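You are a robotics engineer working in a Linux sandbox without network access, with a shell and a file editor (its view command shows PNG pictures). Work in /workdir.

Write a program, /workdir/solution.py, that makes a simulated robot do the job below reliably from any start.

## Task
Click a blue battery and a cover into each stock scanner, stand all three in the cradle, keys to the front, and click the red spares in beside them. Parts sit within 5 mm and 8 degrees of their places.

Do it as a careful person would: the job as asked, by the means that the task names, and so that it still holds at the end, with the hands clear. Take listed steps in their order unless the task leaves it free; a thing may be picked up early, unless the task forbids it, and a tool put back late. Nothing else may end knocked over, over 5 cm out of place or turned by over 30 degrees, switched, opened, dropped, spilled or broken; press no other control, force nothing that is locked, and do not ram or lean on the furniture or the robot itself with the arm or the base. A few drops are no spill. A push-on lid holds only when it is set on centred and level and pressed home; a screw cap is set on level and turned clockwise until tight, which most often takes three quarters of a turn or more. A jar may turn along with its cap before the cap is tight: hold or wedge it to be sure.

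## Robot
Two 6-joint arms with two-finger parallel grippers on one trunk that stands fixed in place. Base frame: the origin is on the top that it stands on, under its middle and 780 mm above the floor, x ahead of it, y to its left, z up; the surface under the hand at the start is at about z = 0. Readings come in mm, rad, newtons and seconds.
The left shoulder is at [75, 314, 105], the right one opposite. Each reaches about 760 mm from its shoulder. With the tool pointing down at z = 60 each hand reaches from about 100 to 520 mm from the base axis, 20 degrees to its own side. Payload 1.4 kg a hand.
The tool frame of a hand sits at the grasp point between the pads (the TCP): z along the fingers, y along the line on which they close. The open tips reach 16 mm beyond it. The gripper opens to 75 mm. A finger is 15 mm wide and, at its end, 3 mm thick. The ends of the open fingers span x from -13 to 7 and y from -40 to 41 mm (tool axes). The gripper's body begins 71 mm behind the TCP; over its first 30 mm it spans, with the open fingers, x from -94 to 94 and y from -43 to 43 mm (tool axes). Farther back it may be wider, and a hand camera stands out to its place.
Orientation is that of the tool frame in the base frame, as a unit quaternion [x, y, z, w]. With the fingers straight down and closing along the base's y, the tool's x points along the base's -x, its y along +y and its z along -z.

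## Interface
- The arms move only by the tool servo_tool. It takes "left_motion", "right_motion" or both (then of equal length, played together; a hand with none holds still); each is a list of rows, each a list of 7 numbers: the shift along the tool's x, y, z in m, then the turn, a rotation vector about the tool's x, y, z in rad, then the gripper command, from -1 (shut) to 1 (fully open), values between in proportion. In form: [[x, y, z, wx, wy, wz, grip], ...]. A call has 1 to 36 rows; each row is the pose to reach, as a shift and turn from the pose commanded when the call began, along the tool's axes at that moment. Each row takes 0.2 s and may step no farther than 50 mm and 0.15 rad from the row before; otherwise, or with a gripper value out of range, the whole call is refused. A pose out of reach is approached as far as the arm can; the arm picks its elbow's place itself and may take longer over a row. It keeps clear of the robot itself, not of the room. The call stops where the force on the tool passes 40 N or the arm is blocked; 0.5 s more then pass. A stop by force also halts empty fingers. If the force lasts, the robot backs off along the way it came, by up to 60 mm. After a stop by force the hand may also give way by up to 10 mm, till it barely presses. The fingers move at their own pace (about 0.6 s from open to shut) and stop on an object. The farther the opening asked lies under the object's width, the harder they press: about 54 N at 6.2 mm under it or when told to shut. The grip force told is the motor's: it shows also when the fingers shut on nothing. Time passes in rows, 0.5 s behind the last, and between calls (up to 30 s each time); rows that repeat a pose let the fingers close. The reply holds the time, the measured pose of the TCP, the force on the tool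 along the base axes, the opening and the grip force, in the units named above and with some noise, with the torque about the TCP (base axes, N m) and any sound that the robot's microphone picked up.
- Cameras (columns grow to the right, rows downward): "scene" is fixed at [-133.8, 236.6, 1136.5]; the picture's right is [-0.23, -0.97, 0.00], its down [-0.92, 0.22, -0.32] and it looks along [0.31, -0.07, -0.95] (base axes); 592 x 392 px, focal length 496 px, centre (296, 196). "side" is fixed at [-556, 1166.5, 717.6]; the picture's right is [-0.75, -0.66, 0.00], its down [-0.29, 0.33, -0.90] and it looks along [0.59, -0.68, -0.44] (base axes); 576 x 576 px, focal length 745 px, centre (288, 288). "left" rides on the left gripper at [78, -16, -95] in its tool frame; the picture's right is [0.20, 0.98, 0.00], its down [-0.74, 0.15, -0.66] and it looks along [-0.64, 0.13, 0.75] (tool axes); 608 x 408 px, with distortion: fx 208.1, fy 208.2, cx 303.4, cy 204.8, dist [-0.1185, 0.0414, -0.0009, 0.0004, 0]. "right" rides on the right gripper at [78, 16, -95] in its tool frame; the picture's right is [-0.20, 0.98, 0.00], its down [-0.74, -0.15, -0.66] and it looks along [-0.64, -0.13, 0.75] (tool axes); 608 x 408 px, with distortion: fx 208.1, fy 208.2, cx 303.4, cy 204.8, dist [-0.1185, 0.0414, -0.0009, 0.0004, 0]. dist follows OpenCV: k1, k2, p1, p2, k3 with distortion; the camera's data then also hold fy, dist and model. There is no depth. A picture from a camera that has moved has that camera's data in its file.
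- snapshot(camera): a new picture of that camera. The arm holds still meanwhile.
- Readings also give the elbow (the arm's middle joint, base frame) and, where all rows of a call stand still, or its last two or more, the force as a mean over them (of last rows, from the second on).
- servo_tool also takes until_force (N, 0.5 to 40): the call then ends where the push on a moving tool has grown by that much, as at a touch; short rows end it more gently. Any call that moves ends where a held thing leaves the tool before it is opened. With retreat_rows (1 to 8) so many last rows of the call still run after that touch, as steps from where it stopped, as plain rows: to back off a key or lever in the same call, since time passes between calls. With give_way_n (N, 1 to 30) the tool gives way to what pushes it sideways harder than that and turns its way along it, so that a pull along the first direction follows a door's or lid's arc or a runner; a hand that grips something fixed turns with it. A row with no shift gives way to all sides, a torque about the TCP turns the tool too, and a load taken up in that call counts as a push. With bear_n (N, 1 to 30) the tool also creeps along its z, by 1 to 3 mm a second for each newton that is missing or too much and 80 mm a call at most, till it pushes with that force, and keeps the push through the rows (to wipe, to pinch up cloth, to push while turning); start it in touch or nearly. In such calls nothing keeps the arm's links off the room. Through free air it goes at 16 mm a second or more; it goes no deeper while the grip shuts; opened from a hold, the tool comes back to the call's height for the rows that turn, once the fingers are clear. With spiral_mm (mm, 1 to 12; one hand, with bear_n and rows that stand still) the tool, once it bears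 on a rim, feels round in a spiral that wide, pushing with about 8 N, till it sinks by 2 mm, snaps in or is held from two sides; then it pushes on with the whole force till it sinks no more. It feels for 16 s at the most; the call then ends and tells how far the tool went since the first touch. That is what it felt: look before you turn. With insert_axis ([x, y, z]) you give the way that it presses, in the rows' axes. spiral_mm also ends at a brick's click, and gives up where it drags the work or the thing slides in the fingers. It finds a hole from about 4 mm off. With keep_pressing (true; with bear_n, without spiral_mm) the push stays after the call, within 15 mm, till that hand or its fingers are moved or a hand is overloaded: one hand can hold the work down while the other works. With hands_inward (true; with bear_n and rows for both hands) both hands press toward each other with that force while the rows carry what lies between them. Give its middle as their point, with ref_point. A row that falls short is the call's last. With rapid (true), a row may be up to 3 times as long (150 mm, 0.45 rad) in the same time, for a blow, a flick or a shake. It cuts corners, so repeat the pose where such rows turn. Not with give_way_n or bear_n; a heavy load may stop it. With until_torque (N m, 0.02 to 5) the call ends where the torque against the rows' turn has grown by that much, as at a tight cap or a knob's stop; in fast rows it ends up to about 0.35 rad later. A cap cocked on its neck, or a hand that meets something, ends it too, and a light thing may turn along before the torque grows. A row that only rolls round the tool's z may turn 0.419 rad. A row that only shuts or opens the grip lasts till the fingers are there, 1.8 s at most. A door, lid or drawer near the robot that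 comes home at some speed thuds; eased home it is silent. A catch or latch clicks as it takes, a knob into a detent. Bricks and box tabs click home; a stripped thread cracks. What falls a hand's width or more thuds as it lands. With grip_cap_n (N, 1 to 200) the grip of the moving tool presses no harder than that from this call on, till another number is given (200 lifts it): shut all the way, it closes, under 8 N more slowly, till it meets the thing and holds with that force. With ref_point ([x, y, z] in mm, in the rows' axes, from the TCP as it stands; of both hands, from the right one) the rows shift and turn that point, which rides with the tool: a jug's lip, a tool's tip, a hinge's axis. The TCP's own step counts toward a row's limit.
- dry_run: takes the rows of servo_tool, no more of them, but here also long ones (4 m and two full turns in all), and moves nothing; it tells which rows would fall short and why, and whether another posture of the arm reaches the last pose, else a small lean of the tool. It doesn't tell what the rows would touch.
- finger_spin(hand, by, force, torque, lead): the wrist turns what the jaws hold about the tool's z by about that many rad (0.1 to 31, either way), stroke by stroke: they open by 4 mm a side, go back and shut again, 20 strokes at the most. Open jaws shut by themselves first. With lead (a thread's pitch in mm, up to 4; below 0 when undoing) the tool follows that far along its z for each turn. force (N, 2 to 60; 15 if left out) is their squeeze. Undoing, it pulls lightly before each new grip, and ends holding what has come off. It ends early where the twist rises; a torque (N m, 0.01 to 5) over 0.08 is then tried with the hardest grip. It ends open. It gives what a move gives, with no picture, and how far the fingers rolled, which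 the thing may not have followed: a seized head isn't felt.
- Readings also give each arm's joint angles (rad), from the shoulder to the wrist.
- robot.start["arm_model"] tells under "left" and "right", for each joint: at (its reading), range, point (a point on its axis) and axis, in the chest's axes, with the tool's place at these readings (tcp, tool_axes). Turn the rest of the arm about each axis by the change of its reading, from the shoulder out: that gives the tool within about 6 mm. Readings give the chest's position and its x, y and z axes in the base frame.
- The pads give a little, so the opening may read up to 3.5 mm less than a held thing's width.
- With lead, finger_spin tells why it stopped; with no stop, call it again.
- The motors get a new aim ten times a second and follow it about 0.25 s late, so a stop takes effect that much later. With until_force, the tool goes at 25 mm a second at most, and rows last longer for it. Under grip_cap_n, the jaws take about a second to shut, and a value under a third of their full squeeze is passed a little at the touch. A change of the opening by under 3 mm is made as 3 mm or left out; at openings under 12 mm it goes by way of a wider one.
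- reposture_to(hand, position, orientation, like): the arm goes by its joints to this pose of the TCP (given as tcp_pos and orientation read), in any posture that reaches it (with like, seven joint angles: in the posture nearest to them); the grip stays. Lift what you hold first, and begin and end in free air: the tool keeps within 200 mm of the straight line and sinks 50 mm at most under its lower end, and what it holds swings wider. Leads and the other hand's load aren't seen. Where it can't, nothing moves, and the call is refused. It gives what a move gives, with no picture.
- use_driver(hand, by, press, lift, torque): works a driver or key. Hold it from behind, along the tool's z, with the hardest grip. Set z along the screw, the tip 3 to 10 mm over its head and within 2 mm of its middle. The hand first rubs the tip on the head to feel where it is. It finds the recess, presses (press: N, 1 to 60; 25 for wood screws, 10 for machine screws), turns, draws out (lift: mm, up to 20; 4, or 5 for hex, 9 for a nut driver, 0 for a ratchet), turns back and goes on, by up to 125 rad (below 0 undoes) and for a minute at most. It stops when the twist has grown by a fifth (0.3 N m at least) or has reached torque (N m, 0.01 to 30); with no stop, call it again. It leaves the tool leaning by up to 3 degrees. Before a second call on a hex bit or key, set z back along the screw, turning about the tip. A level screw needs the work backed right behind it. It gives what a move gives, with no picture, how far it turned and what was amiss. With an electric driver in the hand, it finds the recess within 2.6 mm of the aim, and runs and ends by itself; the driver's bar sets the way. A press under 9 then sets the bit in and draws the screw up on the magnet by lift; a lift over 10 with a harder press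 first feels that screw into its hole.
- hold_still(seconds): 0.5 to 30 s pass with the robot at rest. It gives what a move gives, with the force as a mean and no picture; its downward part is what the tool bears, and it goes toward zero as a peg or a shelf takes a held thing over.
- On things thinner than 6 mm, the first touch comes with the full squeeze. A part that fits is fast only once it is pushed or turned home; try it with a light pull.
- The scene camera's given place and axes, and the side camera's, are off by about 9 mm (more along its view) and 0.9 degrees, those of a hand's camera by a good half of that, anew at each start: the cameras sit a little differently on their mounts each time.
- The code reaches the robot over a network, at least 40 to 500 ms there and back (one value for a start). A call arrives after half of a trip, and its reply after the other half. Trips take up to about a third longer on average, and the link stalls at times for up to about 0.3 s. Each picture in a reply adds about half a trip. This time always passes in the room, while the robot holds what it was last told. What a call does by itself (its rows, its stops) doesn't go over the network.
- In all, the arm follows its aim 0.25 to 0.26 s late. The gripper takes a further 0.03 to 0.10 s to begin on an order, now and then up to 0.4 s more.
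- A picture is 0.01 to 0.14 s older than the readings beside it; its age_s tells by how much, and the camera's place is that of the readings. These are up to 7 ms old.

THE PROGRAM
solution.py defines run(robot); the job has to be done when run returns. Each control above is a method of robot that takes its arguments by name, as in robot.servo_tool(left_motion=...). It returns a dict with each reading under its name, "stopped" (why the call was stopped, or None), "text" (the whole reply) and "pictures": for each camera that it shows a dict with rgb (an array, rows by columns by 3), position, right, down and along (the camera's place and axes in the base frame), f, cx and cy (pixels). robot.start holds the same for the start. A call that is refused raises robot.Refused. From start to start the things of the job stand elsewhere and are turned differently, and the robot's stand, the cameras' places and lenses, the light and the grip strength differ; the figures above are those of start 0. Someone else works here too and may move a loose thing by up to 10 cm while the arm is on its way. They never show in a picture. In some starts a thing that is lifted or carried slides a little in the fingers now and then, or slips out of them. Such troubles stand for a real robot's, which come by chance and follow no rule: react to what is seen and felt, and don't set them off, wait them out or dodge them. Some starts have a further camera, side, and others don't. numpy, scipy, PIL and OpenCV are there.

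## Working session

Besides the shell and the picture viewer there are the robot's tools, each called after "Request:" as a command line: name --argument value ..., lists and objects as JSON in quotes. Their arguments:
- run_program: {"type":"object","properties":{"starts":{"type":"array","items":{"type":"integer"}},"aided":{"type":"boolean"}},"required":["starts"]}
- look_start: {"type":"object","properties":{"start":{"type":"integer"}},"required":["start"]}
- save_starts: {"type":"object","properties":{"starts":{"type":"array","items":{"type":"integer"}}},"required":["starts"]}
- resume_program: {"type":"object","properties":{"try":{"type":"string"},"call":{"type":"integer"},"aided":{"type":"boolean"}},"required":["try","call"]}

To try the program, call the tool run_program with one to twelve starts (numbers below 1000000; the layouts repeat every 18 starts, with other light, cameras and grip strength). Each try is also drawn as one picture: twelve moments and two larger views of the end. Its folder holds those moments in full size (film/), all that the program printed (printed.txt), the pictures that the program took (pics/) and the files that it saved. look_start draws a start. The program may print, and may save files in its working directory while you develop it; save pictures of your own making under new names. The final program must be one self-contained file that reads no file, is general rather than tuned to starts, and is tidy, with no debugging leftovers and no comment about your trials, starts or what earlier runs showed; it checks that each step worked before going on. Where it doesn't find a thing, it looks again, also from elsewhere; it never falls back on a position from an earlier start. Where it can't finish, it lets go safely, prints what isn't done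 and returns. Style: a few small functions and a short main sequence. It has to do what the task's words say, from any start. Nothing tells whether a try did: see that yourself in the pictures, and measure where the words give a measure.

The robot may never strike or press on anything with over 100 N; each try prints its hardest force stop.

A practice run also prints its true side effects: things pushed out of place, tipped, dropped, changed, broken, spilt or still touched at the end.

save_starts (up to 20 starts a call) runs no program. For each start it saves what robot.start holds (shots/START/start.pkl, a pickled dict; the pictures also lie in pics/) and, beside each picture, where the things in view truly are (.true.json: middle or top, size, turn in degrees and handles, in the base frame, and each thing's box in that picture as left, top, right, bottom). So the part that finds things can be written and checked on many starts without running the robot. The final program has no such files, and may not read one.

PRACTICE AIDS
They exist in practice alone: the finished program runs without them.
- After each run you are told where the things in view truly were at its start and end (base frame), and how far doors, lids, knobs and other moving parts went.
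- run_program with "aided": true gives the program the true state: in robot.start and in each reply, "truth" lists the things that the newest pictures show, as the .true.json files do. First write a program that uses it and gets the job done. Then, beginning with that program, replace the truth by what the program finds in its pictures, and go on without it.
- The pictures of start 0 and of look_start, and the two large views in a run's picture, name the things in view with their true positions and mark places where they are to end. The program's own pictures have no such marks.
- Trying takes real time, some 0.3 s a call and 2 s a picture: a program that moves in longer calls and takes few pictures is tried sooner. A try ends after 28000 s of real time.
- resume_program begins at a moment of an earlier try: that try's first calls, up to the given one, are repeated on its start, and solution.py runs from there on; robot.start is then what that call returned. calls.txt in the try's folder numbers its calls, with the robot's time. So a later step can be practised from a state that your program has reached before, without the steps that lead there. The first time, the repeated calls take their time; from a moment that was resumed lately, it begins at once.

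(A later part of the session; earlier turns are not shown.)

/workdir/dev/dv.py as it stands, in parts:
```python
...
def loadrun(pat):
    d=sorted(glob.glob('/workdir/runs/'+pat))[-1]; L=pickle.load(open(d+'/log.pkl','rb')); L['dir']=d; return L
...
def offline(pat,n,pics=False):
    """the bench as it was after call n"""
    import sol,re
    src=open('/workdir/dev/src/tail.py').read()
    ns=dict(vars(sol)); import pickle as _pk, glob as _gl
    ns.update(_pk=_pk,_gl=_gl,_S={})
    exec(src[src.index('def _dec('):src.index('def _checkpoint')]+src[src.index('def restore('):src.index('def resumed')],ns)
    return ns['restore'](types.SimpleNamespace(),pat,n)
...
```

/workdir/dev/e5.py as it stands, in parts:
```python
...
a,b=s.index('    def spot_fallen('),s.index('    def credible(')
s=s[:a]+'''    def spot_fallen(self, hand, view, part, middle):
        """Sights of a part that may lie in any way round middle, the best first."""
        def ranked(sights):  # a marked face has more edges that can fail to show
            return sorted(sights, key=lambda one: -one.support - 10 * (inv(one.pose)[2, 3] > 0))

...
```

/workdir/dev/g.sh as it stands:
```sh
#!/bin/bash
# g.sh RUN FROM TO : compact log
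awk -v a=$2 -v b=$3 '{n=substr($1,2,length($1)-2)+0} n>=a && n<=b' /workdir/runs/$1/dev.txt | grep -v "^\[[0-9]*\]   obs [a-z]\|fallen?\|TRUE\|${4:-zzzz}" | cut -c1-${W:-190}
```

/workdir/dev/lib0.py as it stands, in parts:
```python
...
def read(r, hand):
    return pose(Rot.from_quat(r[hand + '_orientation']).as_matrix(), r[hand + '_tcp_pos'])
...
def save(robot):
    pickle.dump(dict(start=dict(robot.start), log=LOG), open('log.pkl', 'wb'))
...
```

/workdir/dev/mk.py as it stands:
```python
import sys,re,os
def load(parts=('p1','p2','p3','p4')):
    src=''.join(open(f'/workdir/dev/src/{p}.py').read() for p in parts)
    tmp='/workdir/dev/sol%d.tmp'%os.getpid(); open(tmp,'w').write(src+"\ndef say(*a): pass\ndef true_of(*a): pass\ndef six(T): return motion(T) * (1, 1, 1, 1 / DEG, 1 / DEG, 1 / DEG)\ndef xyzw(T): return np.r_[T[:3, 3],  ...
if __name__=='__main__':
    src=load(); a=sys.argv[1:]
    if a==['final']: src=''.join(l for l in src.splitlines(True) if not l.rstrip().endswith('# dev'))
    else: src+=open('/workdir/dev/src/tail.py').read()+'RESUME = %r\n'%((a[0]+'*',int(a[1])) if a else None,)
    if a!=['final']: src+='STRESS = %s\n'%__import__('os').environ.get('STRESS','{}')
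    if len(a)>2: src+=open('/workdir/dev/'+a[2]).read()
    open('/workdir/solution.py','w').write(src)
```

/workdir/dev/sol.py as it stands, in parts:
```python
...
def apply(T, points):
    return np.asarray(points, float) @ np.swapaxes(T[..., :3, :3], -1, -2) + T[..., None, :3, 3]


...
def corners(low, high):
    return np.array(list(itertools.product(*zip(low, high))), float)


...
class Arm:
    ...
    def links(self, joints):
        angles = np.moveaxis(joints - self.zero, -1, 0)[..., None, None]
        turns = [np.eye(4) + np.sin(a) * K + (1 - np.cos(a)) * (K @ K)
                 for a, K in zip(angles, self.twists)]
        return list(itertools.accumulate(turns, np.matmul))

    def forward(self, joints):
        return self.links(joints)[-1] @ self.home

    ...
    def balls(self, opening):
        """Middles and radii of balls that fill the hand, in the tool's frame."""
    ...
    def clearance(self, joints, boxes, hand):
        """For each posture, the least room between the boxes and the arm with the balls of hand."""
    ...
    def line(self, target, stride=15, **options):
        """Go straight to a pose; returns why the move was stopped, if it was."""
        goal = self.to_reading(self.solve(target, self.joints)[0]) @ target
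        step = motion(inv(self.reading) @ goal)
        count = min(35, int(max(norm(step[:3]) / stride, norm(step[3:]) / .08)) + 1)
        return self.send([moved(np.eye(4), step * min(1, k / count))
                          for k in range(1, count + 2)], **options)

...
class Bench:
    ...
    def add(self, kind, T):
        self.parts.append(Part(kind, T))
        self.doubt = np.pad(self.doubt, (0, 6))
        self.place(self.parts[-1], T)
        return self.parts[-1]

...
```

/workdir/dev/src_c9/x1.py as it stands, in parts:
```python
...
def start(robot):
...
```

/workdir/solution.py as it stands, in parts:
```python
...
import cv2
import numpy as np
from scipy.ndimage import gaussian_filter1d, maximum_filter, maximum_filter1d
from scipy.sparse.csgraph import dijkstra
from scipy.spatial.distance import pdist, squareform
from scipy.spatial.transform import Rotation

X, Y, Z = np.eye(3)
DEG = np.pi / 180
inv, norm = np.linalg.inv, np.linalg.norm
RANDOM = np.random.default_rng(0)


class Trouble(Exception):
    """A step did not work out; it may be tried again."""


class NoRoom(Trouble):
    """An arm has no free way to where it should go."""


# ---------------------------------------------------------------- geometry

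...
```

```bash
cd /workdir/dev; ls ../runs/028_start47 ../runs/028_start47/film; W=170 ./g.sh 028_start47 280 325; cat t70.py t71.py t72.py
```

```text
../runs/028_start47:
calls.txt
dev.txt
film
film.png
log.pkl
pics
printed.txt
solution.py

../runs/028_start47/film:
00_0s.png
01_41s.png
02_75s.png
03_120s.png
04_177s.png
05_232s.png
06_326s.png
07_405s.png
08_563s.png
09_776s.png
10_860s.png
11_980s.png
[281] inhand cover 0.88 96 [-0.9 -0.5 -0.  -0.9  0.1 -1.2] 0.92 98 [-1.3 -0.6  0.4 -1.6  0.6 -1.5]
[281] locate scanner with battery 0.72 76
[287] inhand cover 0.72 47 [-0.3 -0.3  0.4 -0.4  0.4 -0.7] 0.77 86 [-1.5 -0.4  0.5 -0.9  0.9 -0.9]
[287] track scanner with battery 0.71
[290] inhand cover 0.85 78 [-0.6 -0.3 -0.4 -0.6  0.2 -0.7] 0.89 86 [-1.6 -0.1  0.6 -0.4  0.9 -0.6]
[290] track scanner with battery 1.00
[296] inhand cover 0.73 64 [-0.5 -0.3 -0.4 -0.   0.  -0.3] 0.77 74 [-1.8 -0.2  0.9 -0.2  1.  -0.5]
[296] track scanner with battery 1.00
[297] over [ 0.   0.1  8.2  0.2 -0.2  0.1]
[298]     right t=502 {'until_force': 6} p [276.2, 30.3, 56.2] F [-0.5, -1.0, 0.6] w 46.7 | stopped in row 2 (right hand): TOUCH
[298] touch [ 0.6  0.  -0.8 -0.1  0.2 -0.3]
[299]     right t=505 {'bear_n': 14} p [276.9, 29.6, 54.0] F [-0.4, 0.4, 13.4] w 46.7 | 
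[299] pressed [-0.2 -0.8 -3.1 -0.6  0.2 -0.4]
[300]     right t=522 {'bear_n': 10, 'spiral_mm': 3} p [275.9, 31.3, 54.7] F [0.8, 1.0, 8.6] w 46.7 | the right tool went since the first touch: [-0.2, 0.6, 0.0]
[300] spiral [ 1.  -0.2 -2.  -0.7  1.4 -0.6]
[301]     right t=525 {'bear_n': 22} p [275.2, 31.0, 51.8] F [0.0, 0.8, 22.5] w 46.7 | heard: snap
[301] pressed [ 0.7  0.6 -4.9 -0.8  1.3 -0.4]
[304] STEP fit
[304] take right cover [  0.    0.   24.5   0.  170.    0. ] 59.000000000000014
[307] locate cover 1.00 122
[309] track cover 1.00
[312]     right t=540 {'until_force': 12} p [474.5, -244.1, 36.0] F [-0.3, 0.4, 0.2] w 59.8 | 
[314] grasp cover 0 [-0.2 -0.  -0.6 -0.  -0.  -0.1]
[316] inhand cover 0.89 82 [-0.6 -0.4  0.4 -0.5 -0.4 -0.4] 0.89 86 [-1.  -0.4  0.8 -0.6 -0.2 -0.3]
[318] inhand cover 0.87 82 [-0.6 -0.4  0.4 -0.6 -0.6 -0.3] 0.87 78 [-0.8 -0.4  0.7 -0.8 -0.6 -0.4]
[320] inhand cover 0.95 92 [-0.6 -0.5  0.3 -0.7  0.  -0.5] 0.85 88 [-1.2 -0.6  0.7 -0.9  0.8 -0.5]
[320] locate scanner with battery 0.68 70
[324] inhand cover 0.72 49 [-0.2 -0.2  1.  -0.5 -0.2 -0.1] 0.69 74 [-1.1 -0.4  0.8 -0.7  0.1 -0.4]
[324] track scanner with battery 0.80
# covers fitted from their true poses, with overlays
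from dv import *
import sys,re
ims=[]
for a in sys.argv[1:]:
    pat,n=a.split(':'); n=int(n); L=loadrun(pat); v=getview(L,n); cam=v.tool@v.mount
    m=next(m for l in open(L['dir']+'/dev.txt') if (m:=re.match(r'\[(%d)\] search (.*?) (\d+) (left|right) \[(.*)\]'%n,l))); aim=np.array(m[5].split(),float)
    ts=[t for t in v.truth if t['name']=='battery cover']; t=min(ts,key=lambda t:norm((t['centre']-aim)[:2])-200*(t['tilt']>100))
    best=None
    for k in range(25):
        T=flat(t['centre'],t['yaw']+90)@pose(RANDOM.normal(0,5,3),RANDOM.normal(0,.2*(3<t['tilt']<175)+.03,3))@pose(turn=X*np.pi*(t['tilt']>90))@pose(-9*Z)
        s=v.find(COVER,inv(cam)@T,(4,4,4,4,4,4))
        if best is None or s.support>best.support: best=s
    print(a,t['centre'],t['tilt'],'%.2f %d'%(best.share,best.support),COVER.middle(cam@best.pose).round(),'black',v.blackness(best.pose[None]))
    c=v.project(COVER.middle(best.pose)[None])[0]; im=overlay(v,[(COVER.looks[0],best.pose)],s=3,gain=2.2)
    ims.append(cv2.getRectSubPix(im,(400,400),(float(3*c[0]),float(3*c[1]))))
while len(ims)%4: ims.append(ims[0]*0)
Image.fromarray(np.vstack([np.hstack(ims[k:k+4]) for k in range(0,len(ims),4)])).save('/tmp/a.png')
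# the inner rim of an upturned cover: which size fits?
from dv import *
import sys,re
cases=[]
for d in sorted(glob.glob('/workdir/runs/02[5-7]*')):
    L=loadrun(d.split('/')[-1]); c=0
    for e in L['log']:
        if e['name']=='snapshot' and c<7:
            for t in e['truth'] or []:
                if t['name']=='battery cover' and t['tilt']>150 and t['centre'][2]<60:
                    w=next((x for x in L['log'] if x['n']==e['n'] and x['name']=='view'),None)
                    if not w: continue
                    cam=w['tool']@w['mount']; p=apply(inv(cam),[t['centre']])[0]
                    if norm(p)>270 or p[2]<.8*norm(p): continue
                    v=getview(L,e['n']); u=v.project(p[None])[0].astype(int)
                    if 20<u[1]<390 and 20<u[0]<590 and v.hidden[u[1]-15:u[1]+15,u[0]-15:u[0]+15].sum()==0: cases.append((d[-11:],e['n'],v,cam,t)); c+=1
print(len(cases))
for d,n,v,cam,t in cases:
    out=[]
    for size in (None,(66,44),(64.6,42.6),(63.4,41.4)):
        edges=np.array(cover_edges(0*Z,1)+(patch(0*Z,size,(10,7),-LIGHT,2.2,-Z) if size else []),EDGE); best=None
        for k in range(10):
            T=flat(t['centre'],t['yaw']+90)@pose(RANDOM.normal(0,4,3),RANDOM.normal(0,.2*(3<t['tilt']<175)+.03,3))@pose(turn=X*np.pi)@pose(-9*Z)
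            s=v.fit(edges,inv(cam)@T,(4,4,4,4,4,4))
            if best is None or s.support>best.support: best=s
        out.append('%.2f %3d dz%3.0f'%(best.share,best.support,COVER.middle(cam@best.pose)[2]-t['centre'][2]))
    print(d,n,t['tilt'],' | '.join(out),flush=True)
# why the particle search misses: best score near the truth in each round
from dv import *
import sys,re,sol
od=sol.distinct
for a in sys.argv[1:]:
    pat,n=a.split(':'); n=int(n); L=loadrun(pat); v=getview(L,n)
    m=next(m for l in open(L['dir']+'/dev.txt') if (m:=re.match(r'\[(%d)\] search (.*?) (\d+) (left|right) \[(.*)\]'%n,l))); aim=np.array(m[5].split(),float)
    b=offline(pat,n-1); hand=b.left if m[4]=='left' else b.right; cam=hand.camera
    part=next(p for p in b.parts if p.lost and p.kind.name==m[2] and p.share)
    ts=[t for t in v.truth if t['name']=='battery cover']; t=min(ts,key=lambda t:norm((t['centre']-aim)[:2])-200*(t['tilt']>100))
    def d(kind,poses,count):
        out=od(kind,poses,count); c=apply(cam@out,[9*Z])[:,0]; off=norm(np.cross(c-cam[:3,3],unit(t['centre']-cam[:3,3])),axis=1)
        k=np.nonzero(off<12)[0][:2]; print('   ',[(int(i),c[i].round().tolist(),int(np.arccos((cam@out[i])[2,2])/DEG)) for i in k]); return out
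    sol.distinct=d; print(a,t['centre'],t['tilt'],aim)
    for s in b.spot_fallen(hand,v,part,aim)[:2]: print('  ->',s.share,s.support,COVER.middle(cam@s.pose))
```

```bash
cd /workdir/dev; export PYTHONPATH=.:$PYTHONPATH; sed -n '288,322p' ../runs/028_start47/calls.txt | cut -c1-150; python3 - <<'E'
from dv import *
L=loadrun('028_start47')
calls=[(e['n'],e['name'],e['kw']) for e in L['log'] if e['name'] in('servo_tool','snapshot') and 291<=e['n']<=320]
open('/workdir/solution.py','w').write('''
CALLS=%r
def run(robot):
    robot.snapshot(camera="scene")
    for n,name,kw in CALLS:
        if name=="snapshot": continue
        r=robot.servo_tool(**kw); print(n,r["time_s"],r["stopped"],r["right_tcp_pos"],r["right_ft_force"])
        if n in (297,301,303,305,312,319): robot.snapshot(camera="scene")
'''%calls)
print([ (n,name,len(kw.get('right_motion',kw.get('left_motion',[]))), 'L' if 'left_motion' in kw else '') for n,name,kw in calls])
E
cp /workdir/solution.py /tmp/replay47.py
```

```text
288 493.1 s servo_tool
289 494.0 s servo_tool
290 494.1 s snapshot
291 495.4 s servo_tool
292 496.3 s servo_tool
293 497.3 s servo_tool
294 498.2 s servo_tool
295 499.2 s servo_tool
296 499.3 s snapshot
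297 500.8 s servo_tool
298 502.2 s servo_tool
299 505.2 s servo_tool
300 522.0 s servo_tool
301 524.9 s servo_tool
302 525.9 s servo_tool
303 526.9 s servo_tool
304 528.5 s servo_tool
305 534.7 s servo_tool
306 535.5 s servo_tool
307 535.5 s snapshot
308 536.8 s servo_tool
309 536.8 s snapshot
310 537.9 s servo_tool
311 538.8 s servo_tool
312 540.4 s servo_tool
313 541.4 s servo_tool
314 542.4 s servo_tool
315 543.8 s servo_tool
316 543.9 s snapshot
317 545.5 s servo_tool
318 545.5 s snapshot
319 551.9 s servo_tool
320 552.0 s snapshot
321 553.7 s servo_tool
322 554.7 s servo_tool
[(291, 'servo_tool', 2, ''), (292, 'servo_tool', 2, ''), (293, 'servo_tool', 2, ''), (294, 'servo_tool', 2, ''), (295, 'servo_tool', 2, ''), (296, 'snapshot', 0, ''), (297, 'servo_tool', 2, ''), (298, 'servo_tool', 2, ''), (299, 'servo_tool', 12, ''), (300, 'servo_tool', 4, ''), (301, 'servo_tool', 12, ''), (302, 'servo_tool', 2, ''), (303, 'servo_tool', 1, ''), (304, 'servo_tool', 5, ''), (305, 'servo_tool', 28, ''), (306, 'servo_tool', 1, ''), (307, 'snapshot', 0, ''), (308, 'servo_tool', 3, ''), (309, 'snapshot', 0, ''), (310, 'servo_tool', 2, ''), (311, 'servo_tool', 2, ''), (312, 'servo_tool', 3, ''), (313, 'servo_tool', 2, ''), (314, 'servo_tool', 2, ''), (315, 'servo_tool', 1, ''), (316, 'snapshot', 0, ''), (317, 'servo_tool', 4, ''), (318, 'snapshot', 0, ''), (319, 'servo_tool', 28, ''), (320, 'snapshot', 0, '')]
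```

Request:
resume_program --try "028_start47" --call 290

```text
start 47: the program ran to its end; ended at 551 s after 31 calls; force stops 0; side effects: cover is still touched; picture: runs/029_start47/film.png
truly, at the start (base frame, mm): stock scanner middle [425.0, 535.0, 21.0], turned -88.0 degrees; stock scanner middle [375.0, 642.0, 21.0], turned -84.0 degrees; stock scanner middle [202.0, 600.0, 21.0], turned 71.0 degrees; scanner battery middle [217.0, -160.0, 15.0], turned -87.0 degrees; scanner battery middle [204.0, -228.0, 15.0], turned 91.0 degrees; scanner battery middle [299.0, -160.0, 15.0], turned -88.0 degrees; spare battery middle [301.0, -240.0, 18.0], turned -92.0 degrees; spare battery middle [381.0, -160.0, 18.0], turned -85.0 degrees; battery cover middle [381.0, -245.0, 17.0], turned -90.0 degrees; battery cover middle [467.0, -162.0, 17.0], turned -90.0 degrees; battery cover middle [469.0, -245.0, 17.0], turned -90.0 degrees; rubber stamp middle [250.0, -320.0, 39.0], turned -90.0 degrees; price checker middle [612.0, -345.0, 104.0], turned -90.0 degrees; block of goods-in forms middle [265.0, -460.0, 5.0], turned -90.0 degrees; ticket printer switch middle [525.0, -524.0, 103.0], slid to 0.0 (shut 0.0, open 14.0); scanner cradle middle [243.0, 270.0, 30.0], turned -90.0 degrees
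truly, at the end (base frame, mm): stock scanner middle [284.0, -6.0, 21.0], turned 180.0 degrees; stock scanner middle [127.0, -9.0, 13.0], turned -179.0 degrees; stock scanner middle [209.0, -10.0, 21.0], turned -180.0 degrees; scanner battery middle [127.0, 3.0, 27.0], turned 1.0 degrees; scanner battery middle [209.0, 2.0, 35.0], turned -180.0 degrees; scanner battery middle [284.0, 6.0, 35.0], turned -1.0 degrees; spare battery middle [301.0, -240.0, 18.0], turned -92.0 degrees; spare battery middle [381.0, -160.0, 18.0], turned -85.0 degrees; battery cover middle [284.0, 6.0, 37.0], turned -1.0 degrees; battery cover middle [467.0, -162.0, 17.0], turned -90.0 degrees; battery cover middle [217.0, -7.0, 108.0], turned 0.0 degrees; leaflet middle [348.0, 105.0, 172.0], turned -41.0 degrees; kit board middle [345.0, 200.0, 4.0], turned -90.0 degrees; scanner cradle middle [243.0, 270.0, 30.0], turned -90.0 degrees; rubber stamp middle [250.0, -320.0, 39.0], turned -90.0 degrees; lab beaker middle [395.0, 725.0, 48.0], turned -180.0 degrees
truly, parts that move: ticket printer switch slides from 0 (shut) to 14 (open) mm: 0 at the start, 0 to 0 on the way, 0 at the end; flip lid turns from 0 (shut) to 165 (open) degrees: 0 at the start, 0 to 0 on the way, -0 at the end; flip lid turns from 0 (shut) to 165 (open) degrees: 0 at the start, 0 to 0 on the way, 0 at the end; flip lid turns from 0 (shut) to 165 (open) degrees: 0 at the start, 0 to 0 on the way, 0 at the end; top drawer unit drawer slides from 0 (shut) to 455 (open) mm: 0 at the start, 0 to 0 on the way, 0 at the end
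291 495.2 None [277.7, 29.9, 68.2] [0.0, 0.5, 0.6]
292 496.2 None [276.3, 30.1, 66.4] [0.9, -0.1, 0.0]
293 497.1 None [276.4, 30.2, 66.9] [-0.5, -1.4, -0.9]
294 498.1 None [277.0, 30.0, 67.5] [-0.3, -1.2, 0.4]
295 499.1 None [277.1, 29.9, 67.1] [-0.4, -0.1, -0.3]
297 500.0 None [277.1, 29.9, 66.5] [-0.5, -1.0, -0.8]
298 501.6 stopped in row 2 (right hand): the force on the tool changed by as much as was asked; the commanded pose now lies on the row's line, as far along as the tool got [276.7, 30.3, 56.4] [0.0, 0.1, -0.3]
299 504.6 None [276.9, 29.4, 54.1] [-0.3, 2.8, 16.4]
300 521.4 None [277.7, 30.2, 54.5] [-1.0, -0.9, 7.4]
301 524.3 None [277.5, 29.5, 51.9] [-0.5, 1.2, 21.6]
302 525.4 None [277.3, 30.3, 53.6] [-1.7, -2.0, 4.3]
303 526.4 None [279.5, 36.0, 48.7] [0.3, 1.5, 1.2]
304 528.0 None [279.7, 35.9, 98.3] [-0.2, 0.3, 0.3]
305 534.2 None [479.8, -239.2, 78.3] [-0.4, -1.1, 0.3]
306 535.0 None [479.8, -239.2, 78.3] [-0.7, -0.6, 0.0]
308 536.2 None [480.2, -244.8, 60.7] [0.3, 0.4, 0.7]
310 537.2 None [480.5, -244.9, 58.8] [0.2, 0.0, -0.3]
311 538.1 None [480.5, -244.5, 58.0] [-1.9, 0.4, 0.5]
312 539.7 None [481.0, -243.7, 36.9] [-0.4, 0.2, 0.1]
313 540.8 None [480.2, -243.9, 34.1] [1.2, 0.1, -0.1]
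314 541.8 None [480.9, -243.8, 35.6] [1.4, 0.8, -0.5]
315 543.2 None [481.5, -243.6, 36.7] [0.4, -0.1, 0.0]
317 544.6 None [480.2, -243.8, 70.6] [0.6, 0.1, -0.2]
319 550.8 None [209.5, 22.5, 141.7] [1.0, 0.8, 0.4]
```

```bash
cd /workdir/runs/029_start47; ls pics; python3 - <<'E'
from PIL import Image; import glob
fs=sorted(f for f in glob.glob('pics/*scene.png'))
print(fs)
ims=[Image.open(f).convert('RGB') for f in fs][-7:]
w,h=ims[0].size
S=Image.new('RGB',(w*3,h*3))
for k,i in enumerate(ims): S.paste(i,((k%3)*w,(k//3)*h))
S.save('/tmp/a.png')
E
```

```text
330_right.json
330_right.png
331_scene.json
331_scene.png
338_scene.json
338_scene.png
343_scene.json
343_scene.png
346_scene.json
346_scene.png
349_scene.json
349_scene.png
355_scene.json
355_scene.png
361_scene.json
361_scene.png
['pics/331_scene.png', 'pics/338_scene.png', 'pics/343_scene.png', 'pics/346_scene.png', 'pics/349_scene.png', 'pics/355_scene.png', 'pics/361_scene.png']
```

View /tmp/a.png

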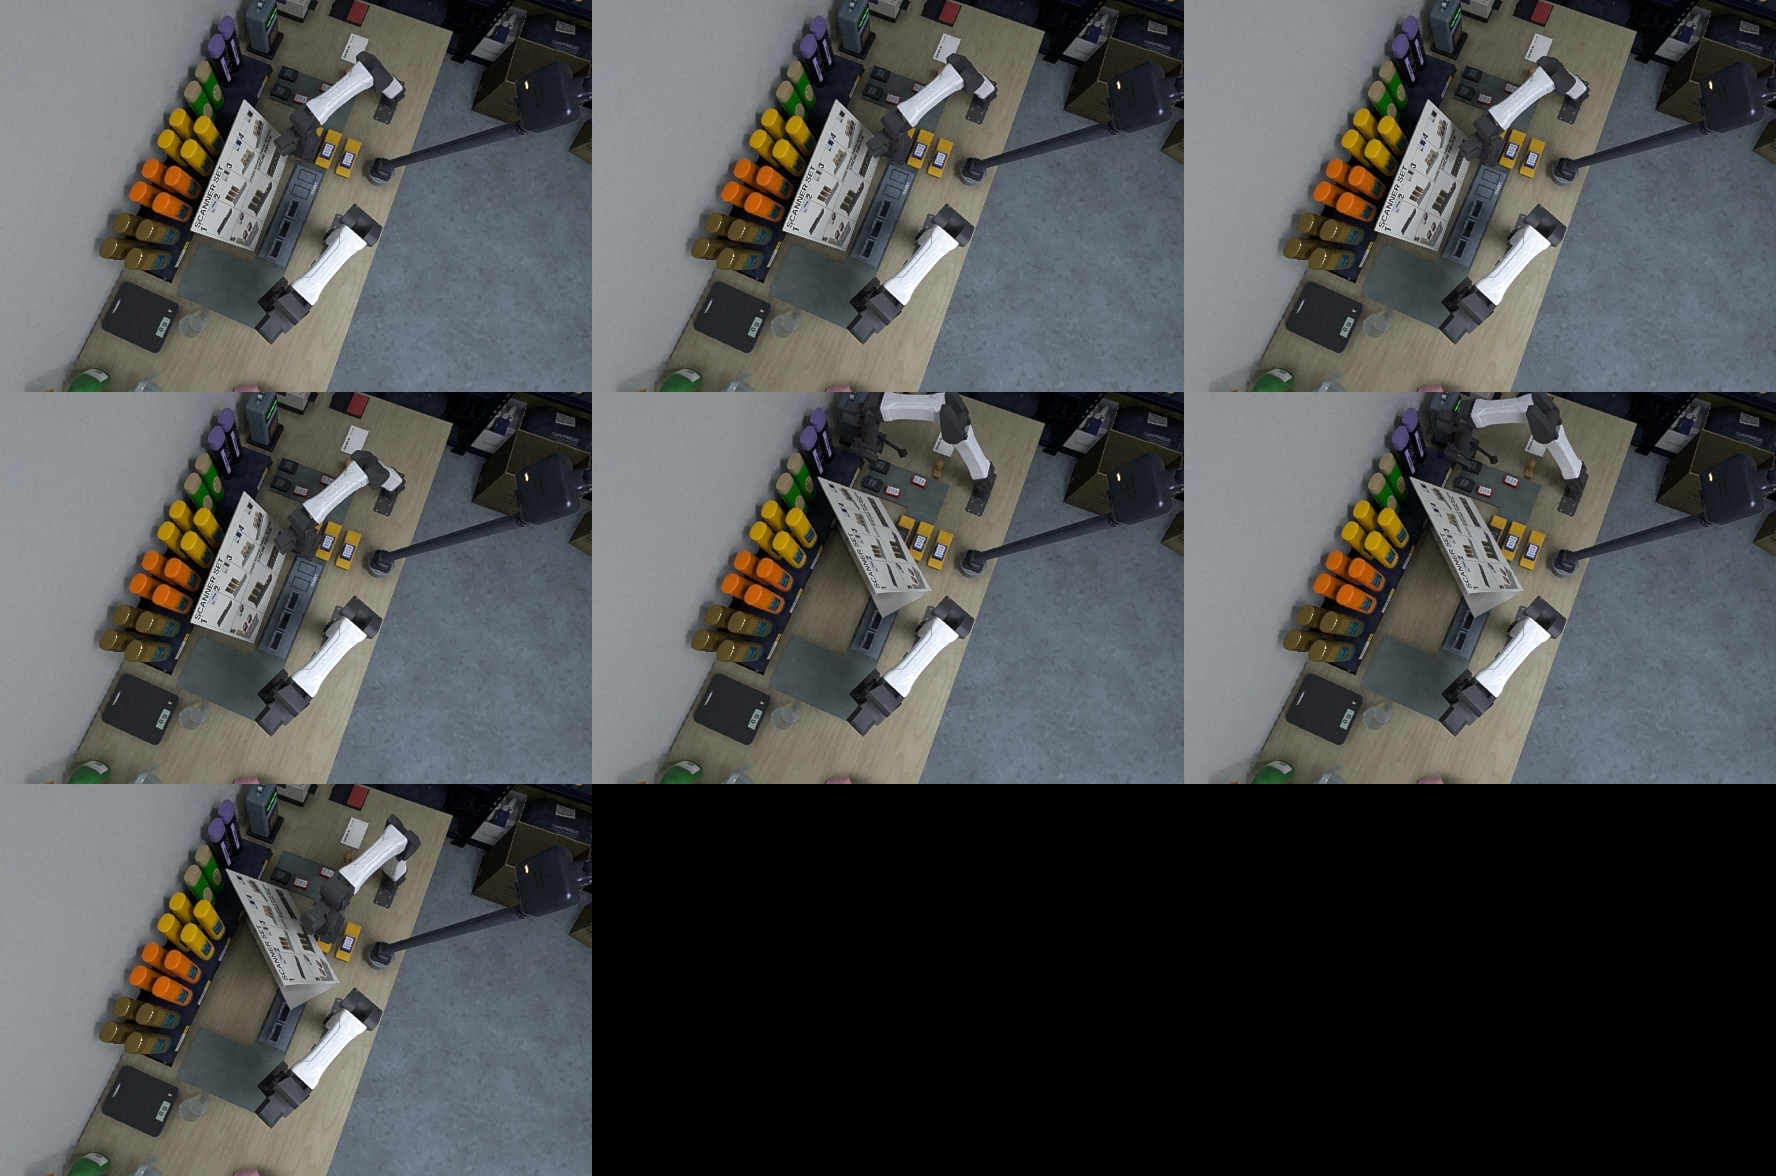

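```bash
cd /workdir/dev; export PYTHONPATH=.:$PYTHONPATH; python3 - <<'E'
s=open('/tmp/replay47.py').read()
s=s[:s.index('def run')]+'''
import numpy as np
from scipy.spatial.transform import Rotation as R
def P(r):
    T=np.eye(4); T[:3,3]=r[:3]; T[:3,:3]=R.from_rotvec(r[3:6]).as_matrix(); return T
def run(robot):
    for n,name,kw in CALLS:
        if name=="snapshot": continue
        if n==305:
            rows=kw["right_motion"]; base=np.eye(4)
            for a,b in ((0,3),(3,5),(5,6),(6,7),(7,8),(8,9),(9,10),(10,12),(12,14),(14,17),(17,28)):
                out=[]
                for r in rows[a:b]:
                    T=np.linalg.inv(base)@P(r); out.append([*map(float,T[:3,3]),*map(float,R.from_matrix(T[:3,:3]).as_rotvec()),r[6]])
                base=P(rows[b-1])
                r=robot.servo_tool(right_motion=out); print(b,r["stopped"],r["right_tcp_pos"],r["right_ft_force"],r["right_joint angles"])
                robot.snapshot(camera="scene")
                if "side" in robot.start["pictures"]: robot.snapshot(camera="side")
            return
        r=robot.servo_tool(**kw)
'''
open('/workdir/solution.py','w').write(s)
E
ls ../runs/028_start47/pics | head -5
```

```text
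000_left.json
000_left.png
000_right.json
000_right.png
000_scene.json
```

Request:
resume_program --try "028_start47" --call 290

```text
start 47: the program ran to its end; ended at 540 s after 35 calls; force stops 0; side effects: none; picture: runs/030_start47/film.png
truly, at the start (base frame, mm): stock scanner middle [425.0, 535.0, 21.0], turned -88.0 degrees; stock scanner middle [375.0, 642.0, 21.0], turned -84.0 degrees; stock scanner middle [202.0, 600.0, 21.0], turned 71.0 degrees; scanner battery middle [217.0, -160.0, 15.0], turned -87.0 degrees; scanner battery middle [204.0, -228.0, 15.0], turned 91.0 degrees; scanner battery middle [299.0, -160.0, 15.0], turned -88.0 degrees; spare battery middle [301.0, -240.0, 18.0], turned -92.0 degrees; spare battery middle [381.0, -160.0, 18.0], turned -85.0 degrees; battery cover middle [381.0, -245.0, 17.0], turned -90.0 degrees; battery cover middle [467.0, -162.0, 17.0], turned -90.0 degrees; battery cover middle [469.0, -245.0, 17.0], turned -90.0 degrees; rubber stamp middle [250.0, -320.0, 39.0], turned -90.0 degrees; price checker middle [612.0, -345.0, 104.0], turned -90.0 degrees; block of goods-in forms middle [265.0, -460.0, 5.0], turned -90.0 degrees; ticket printer switch middle [525.0, -524.0, 103.0], slid to 0.0 (shut 0.0, open 14.0); scanner cradle middle [243.0, 270.0, 30.0], turned -90.0 degrees
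truly, at the end (base frame, mm): stock scanner middle [283.0, -6.0, 21.0], turned 180.0 degrees; stock scanner middle [127.0, -9.0, 13.0], turned -179.0 degrees; stock scanner middle [209.0, -10.0, 21.0], turned -180.0 degrees; scanner battery middle [127.0, 3.0, 27.0], turned 1.0 degrees; scanner battery middle [209.0, 2.0, 35.0], turned -180.0 degrees; spare battery middle [301.0, -240.0, 18.0], turned -92.0 degrees; spare battery middle [381.0, -160.0, 18.0], turned -85.0 degrees; battery cover middle [283.0, 6.0, 37.0], turned -1.0 degrees; battery cover middle [467.0, -162.0, 17.0], turned -90.0 degrees; battery cover middle [469.0, -245.0, 17.0], turned -90.0 degrees; price checker middle [612.0, -345.0, 104.0], turned -90.0 degrees; shampoo bottle middle [655.0, -181.0, 160.0], turned -88.0 degrees; price checker switch middle [610.0, -338.0, 210.0], slid to 0.0 (shut 0.0, open 14.0); shampoo bottle middle [655.0, -107.0, 160.0], turned -92.0 degrees; rubber stamp middle [250.0, -320.0, 39.0], turned -90.0 degrees; flip lid middle [655.0, -181.0, 270.0], turned to -0.0 degrees (shut 0.0, open 165.0)
truly, parts that move: ticket printer switch slides from 0 (shut) to 14 (open) mm: 0 at the start, 0 to 0 on the way, 0 at the end; flip lid turns from 0 (shut) to 165 (open) degrees: -0 at the start, -0 to -0 on the way, -0 at the end; price checker switch slides from 0 (shut) to 14 (open) mm: 0 at the start, 0 to 0 on the way, 0 at the end
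3 None [287.5, 29.4, 97.4] [1.6, 0.5, 0.6] [1.021, 0.595, 0.0, 1.152, 1.319, 1.569, -0.522]
5 None [302.4, 20.9, 97.7] [-1.4, -2.4, -1.1] [0.974, 0.599, 0.0, 1.143, 1.316, 1.567, -0.494]
6 None [311.9, 13.8, 96.7] [-1.0, -2.0, -0.8] [0.944, 0.6, 0.0, 1.145, 1.312, 1.569, -0.468]
7 None [323.4, 5.7, 95.0] [0.9, 1.0, 0.9] [0.908, 0.595, 0.0, 1.159, 1.293, 1.573, -0.443]
8 None [336.7, -3.9, 94.8] [-2.3, -1.0, 0.0] [0.862, 0.597, 0.0, 1.155, 1.286, 1.567, -0.422]
9 None [342.4, -11.9, 95.0] [-6.5, 0.5, 2.0] [0.827, 0.59, 0.0, 1.166, 1.283, 1.545, -0.405]
10 None [350.6, -17.5, 98.2] [-11.1, 4.0, 12.3] [0.789, 0.572, 0.0, 1.175, 1.265, 1.51, -0.403]
12 None [382.4, -61.2, 98.0] [0.2, -10.7, 17.6] [0.672, 0.567, 0.0, 1.19, 1.264, 1.576, -0.291]
14 None [405.1, -87.6, 88.0] [-0.2, 0.3, 2.0] [0.567, 0.571, 0.0, 1.222, 1.213, 1.548, -0.229]
17 None [442.4, -137.6, 83.5] [-1.2, -0.6, -0.4] [0.412, 0.567, 0.0, 1.244, 1.143, 1.566, -0.113]
28 None [480.1, -238.7, 77.3] [0.6, 0.6, 0.6] [0.14, 0.55, 0.0, 1.297, 1.056, 1.578, 0.077]
```

```bash
cd /workdir/runs/030_start47; ls pics; cd /workdir/dev; python3 mk.py final; cd /workdir/runs/030_start47; python3 - <<'E'
from PIL import Image; import glob
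fs=sorted(f for f in glob.glob('pics/*scene.png'))
ims=[Image.open(f).convert('RGB').crop((180,20,420,260)).resize((480,480),Image.BICUBIC) for f in fs][-11:][2:10]
S=Image.new('RGB',(480*4,480*2))
for k,i in enumerate(ims): S.paste(i.point(lambda v:min(255,v*1.5)),((k%4)*480,(k//4)*480))
S.save('/tmp/a.png')
E
```

```text
331_right.json
331_right.png
347_scene.json
347_scene.png
349_scene.json
349_scene.png
351_scene.json
351_scene.png
353_scene.json
353_scene.png
355_scene.json
355_scene.png
357_scene.json
357_scene.png
359_scene.json
359_scene.png
361_scene.json
361_scene.png
363_scene.json
363_scene.png
365_scene.json
365_scene.png
367_scene.json
367_scene.png
```

View /tmp/a.png

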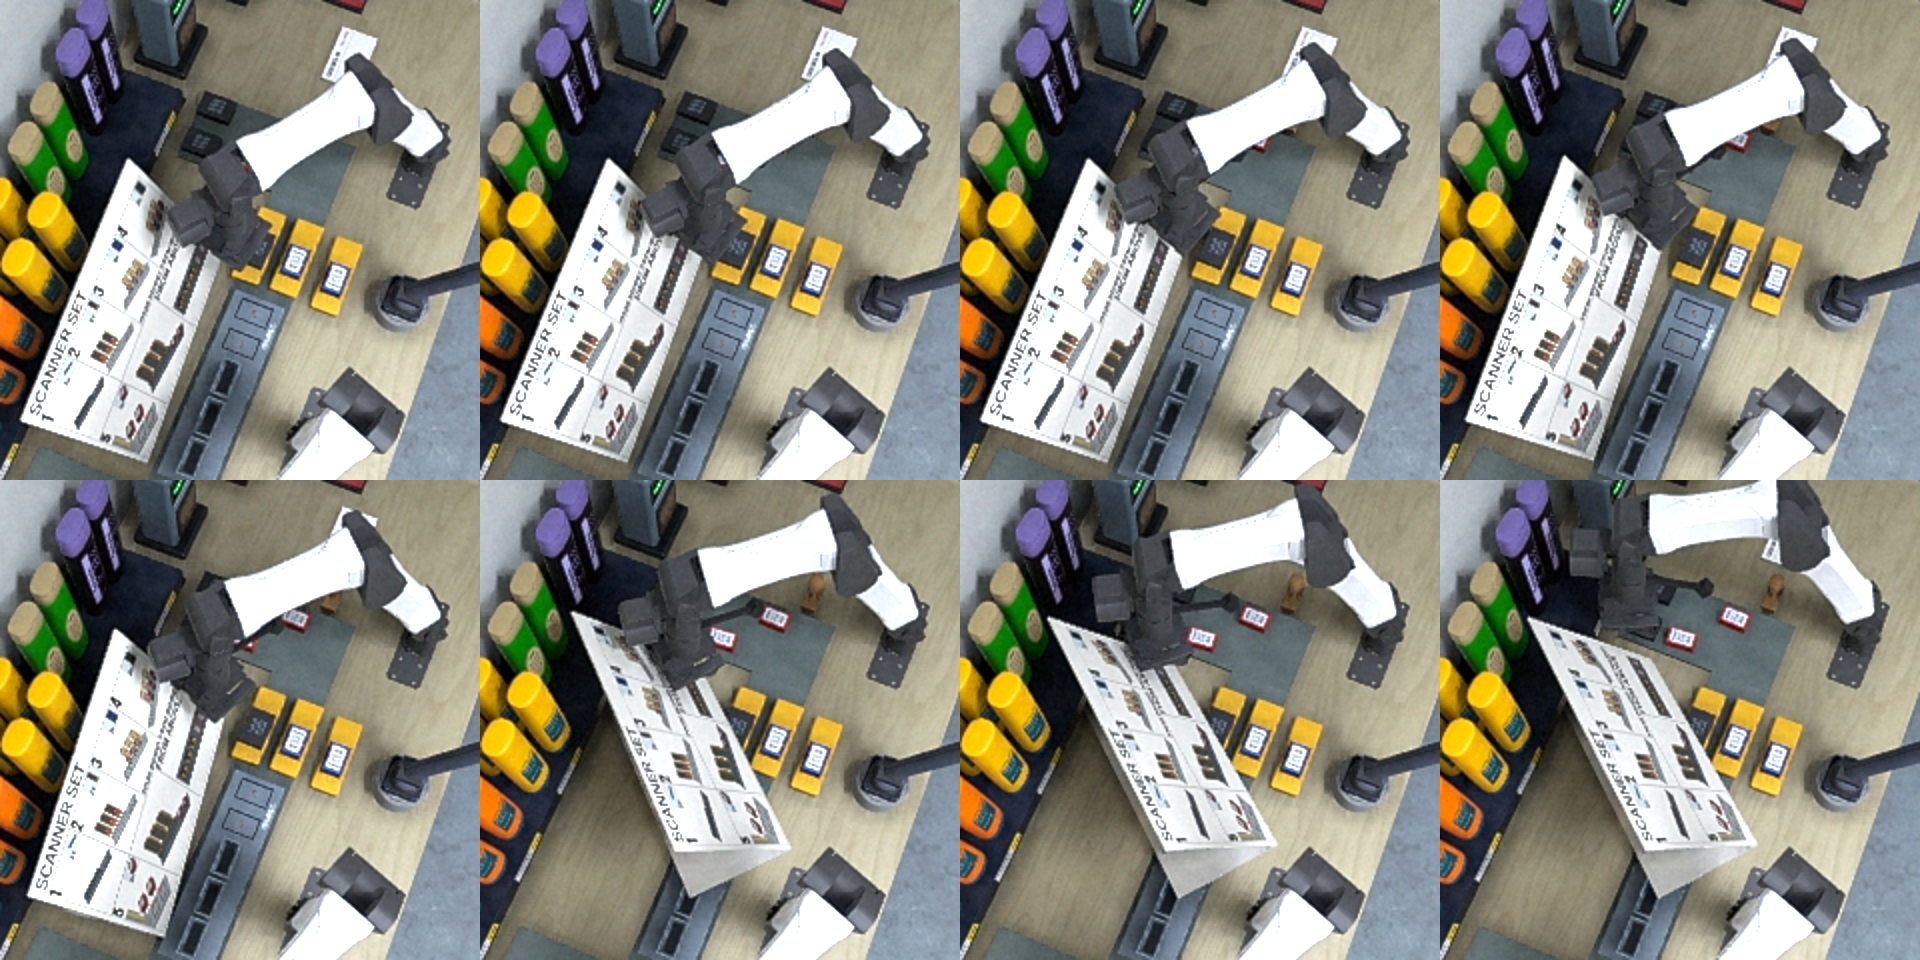

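```bash
cd /workdir/dev; export PYTHONPATH=.:$PYTHONPATH; cat > t73.py <<'E'
from dv import *
b=offline('028_start47',304); h=b.right
J={351:[0.944,0.6,0,1.145,1.312,1.569,-0.468],357:[0.827,0.59,0.0,1.166,1.283,1.545,-0.405],365:[0.412,0.567,0.0,1.244,1.143,1.566,-0.113],367:[0.14,0.55,0.0,1.297,1.056,1.578,0.077]}
ims=[]
for n,j in J.items():
    c=json.load(open(f'/workdir/runs/030_start47/pics/{n}_scene.json')); c=c.get('camera',c)
    im=np.array(Image.open(f'/workdir/runs/030_start47/pics/{n}_scene.png').convert('RGB'))
    R=np.array([c['right'],c['down'],c['along']]); s=7
    def pr(p):
        q=(p-np.array(c['position']))@R.T; return (q[:,:2]/q[:,2:]*c['f']+(c['cx'],c['cy'])+.5)*s-.5, c['f']/q[:,2]*s
    big=cv2.resize((255*(im/255.)**.55).astype(np.uint8),None,fx=s,fy=s,interpolation=cv2.INTER_LANCZOS4)
    q=np.array(j)[h.JOINTS]+h.offsets; T=h.forward(q); B=h.balls(59); raw=big.copy()
    u,k=pr(apply(T,B[:,:3]))
    for p,kk,r in zip(u,k,B[:,3]): cv2.circle(big,tuple(p.astype(int)),int(kk*r),(0,255,0),1)
    L=h.links(q); u2,k2=pr(np.vstack([apply(L[2],np.linspace(h.pivots[2],h.pivots[3],5)),apply(L[3],h.pivots[4:5])]))
    for p,kk,r in zip(u2,k2,(40,30,30,30,45,50)): cv2.circle(big,tuple(p.astype(int)),int(kk*r),(255,0,0),1)
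    W,half=b.walls[-1]; u3,_=pr(apply(W,corners(-half,half)))
    for a,bb in ((0,1),(0,2),(1,3),(2,3)): cv2.line(big,tuple(u3[a].astype(int)),tuple(u3[bb].astype(int)),(0,200,255),1)
    m=pr(apply(T,[(-30,0,-110)]))[0][0]
    ims.append(np.vstack([cv2.getRectSubPix(x,(480,480),(float(m[0]),float(m[1]))) for x in (raw,big)]))
    print(n,T[:3,3],T[:3,0],h.clearance(q,b.walls[-1:],B))
Image.fromarray(np.hstack(ims)).save('/tmp/a.png')
E
python3 t73.py
```

```text
351 [317.1  -16.18  94.71] [-0.21 -0.98 -0.01] 37.046814628172
357 [344.72 -42.73  92.34] [-0.38 -0.92 -0.03] 30.7079498348375
365 [ 432.74 -166.8    79.72] [-0.89 -0.45 -0.11] 133.70151648372587
367 [ 462.38 -264.85   72.43] [-0.99 -0.01 -0.16] 150.72259652534368
```

View /tmp/a.png

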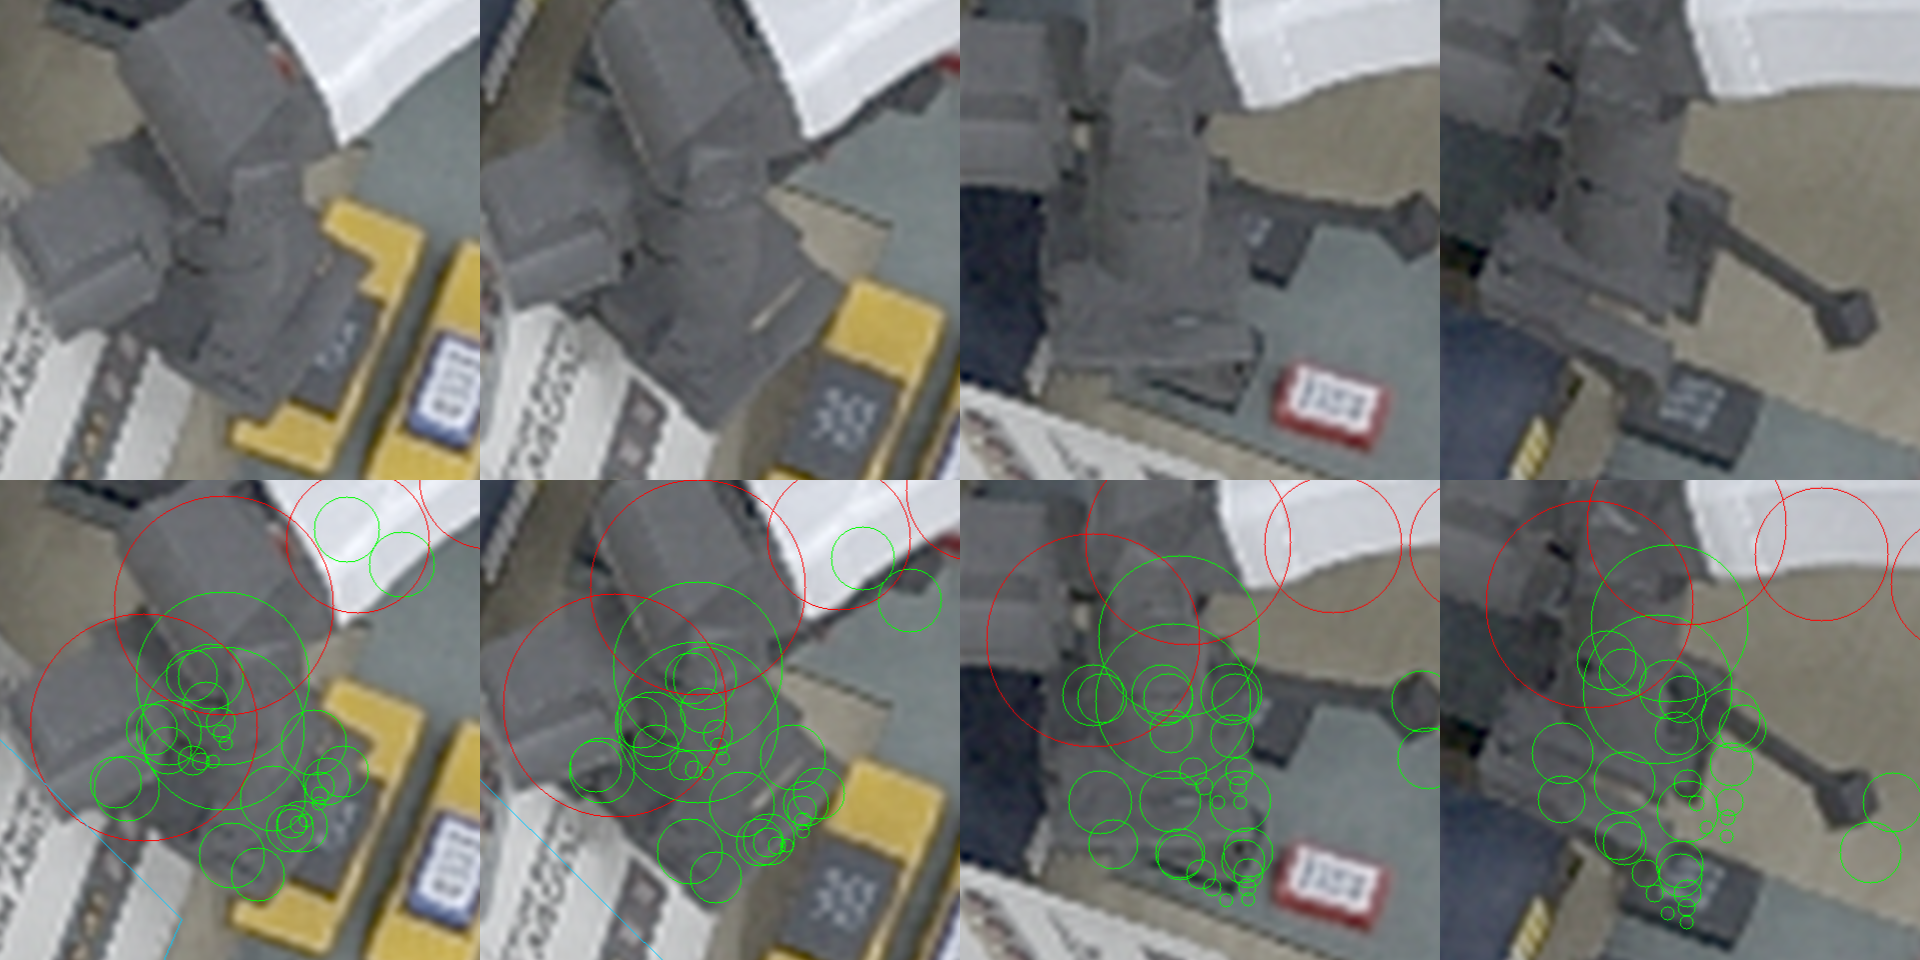

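```bash
cd /workdir; python3 - <<'E'
import json,glob
seen=set()
for f in sorted(glob.glob('shots/*/pics/*.true.json')+glob.glob('start0/pics/*.true.json'))[:200]:
    d=json.load(open(f)); ts=d if isinstance(d,list) else d.get('things',d)
    for t in ts:
        if t['name'] in('leaflet',):
            k=json.dumps({a:b for a,b in t.items() if a not in('box','picture_box')})
            if k not in seen and len(seen)<6: seen.add(k); print(f,t)
E
ls shots | tr '\n' ' '; ls shots/0/pics
```

```text
shots/1/pics/000_left.true.json {'name': 'leaflet', 'centre': [430.0, 224.0, 133.0], 'size': [420.0, 193.0, 265.0], 'yaw': -89.0, 'tilt': 0, 'foot_top_z': [0.0, 265.0], 'box': [-989, 54, 447, 1075]}
0 1 10 11 12 13 14 15 16 17 2 3 4 5 6 7 8 9 000_left.json
000_left.png
000_left.true.json
000_right.json
000_right.png
000_right.true.json
000_scene.json
000_scene.png
000_scene.true.json
000_side.json
000_side.png
000_side.true.json
```

View /workdir/start0/pics/000_side.png

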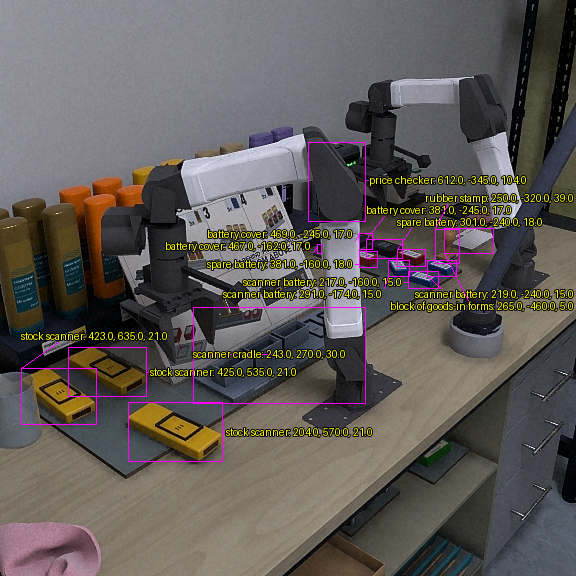

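```bash
cd /workdir/dev; export PYTHONPATH=.:$PYTHONPATH; cat > t74.py <<'E'
from dv import *
ims=[]
for st,cam in ((0,'scene'),(0,'side'),(2,'scene'),(2,'side')):
    f=f'/workdir/shots/{st}/pics/000_{cam}'
    if not glob.glob(f+'.png'): continue
    c=json.load(open(f+'.json')); c=c.get('camera',c); im=np.array(Image.open(f+'.png').convert('RGB')); s=3
    R=np.array([c['right'],c['down'],c['along']])
    def pr(p):
        q=(np.array(p,float)-np.array(c['position']))@R.T; return (q[:,:2]/q[:,2:]*c['f']+(c['cx'],c['cy'])+.5)*s-.5
    big=cv2.resize((255*(im/255.)**.7).astype(np.uint8),None,fx=s,fy=s,interpolation=cv2.INTER_LANCZOS4)
    for top,col in ((430,(0,255,0)),(486,(255,0,0))):
        u=pr([(333,60,0),(top,60,265),(top,480,265),(333,480,0)]); cv2.polylines(big,[u.astype(np.int32)],True,col,1)
    m=pr([(400,270,150)])[0]
    ims.append(cv2.getRectSubPix(big,(900,800),(float(m[0]),float(m[1]))))
while len(ims)<4: ims.append(ims[0]*0)
Image.fromarray(np.vstack([np.hstack(ims[:2]),np.hstack(ims[2:])])).save('/tmp/a.png')
E
python3 t74.py
```

```text
(no output)
```

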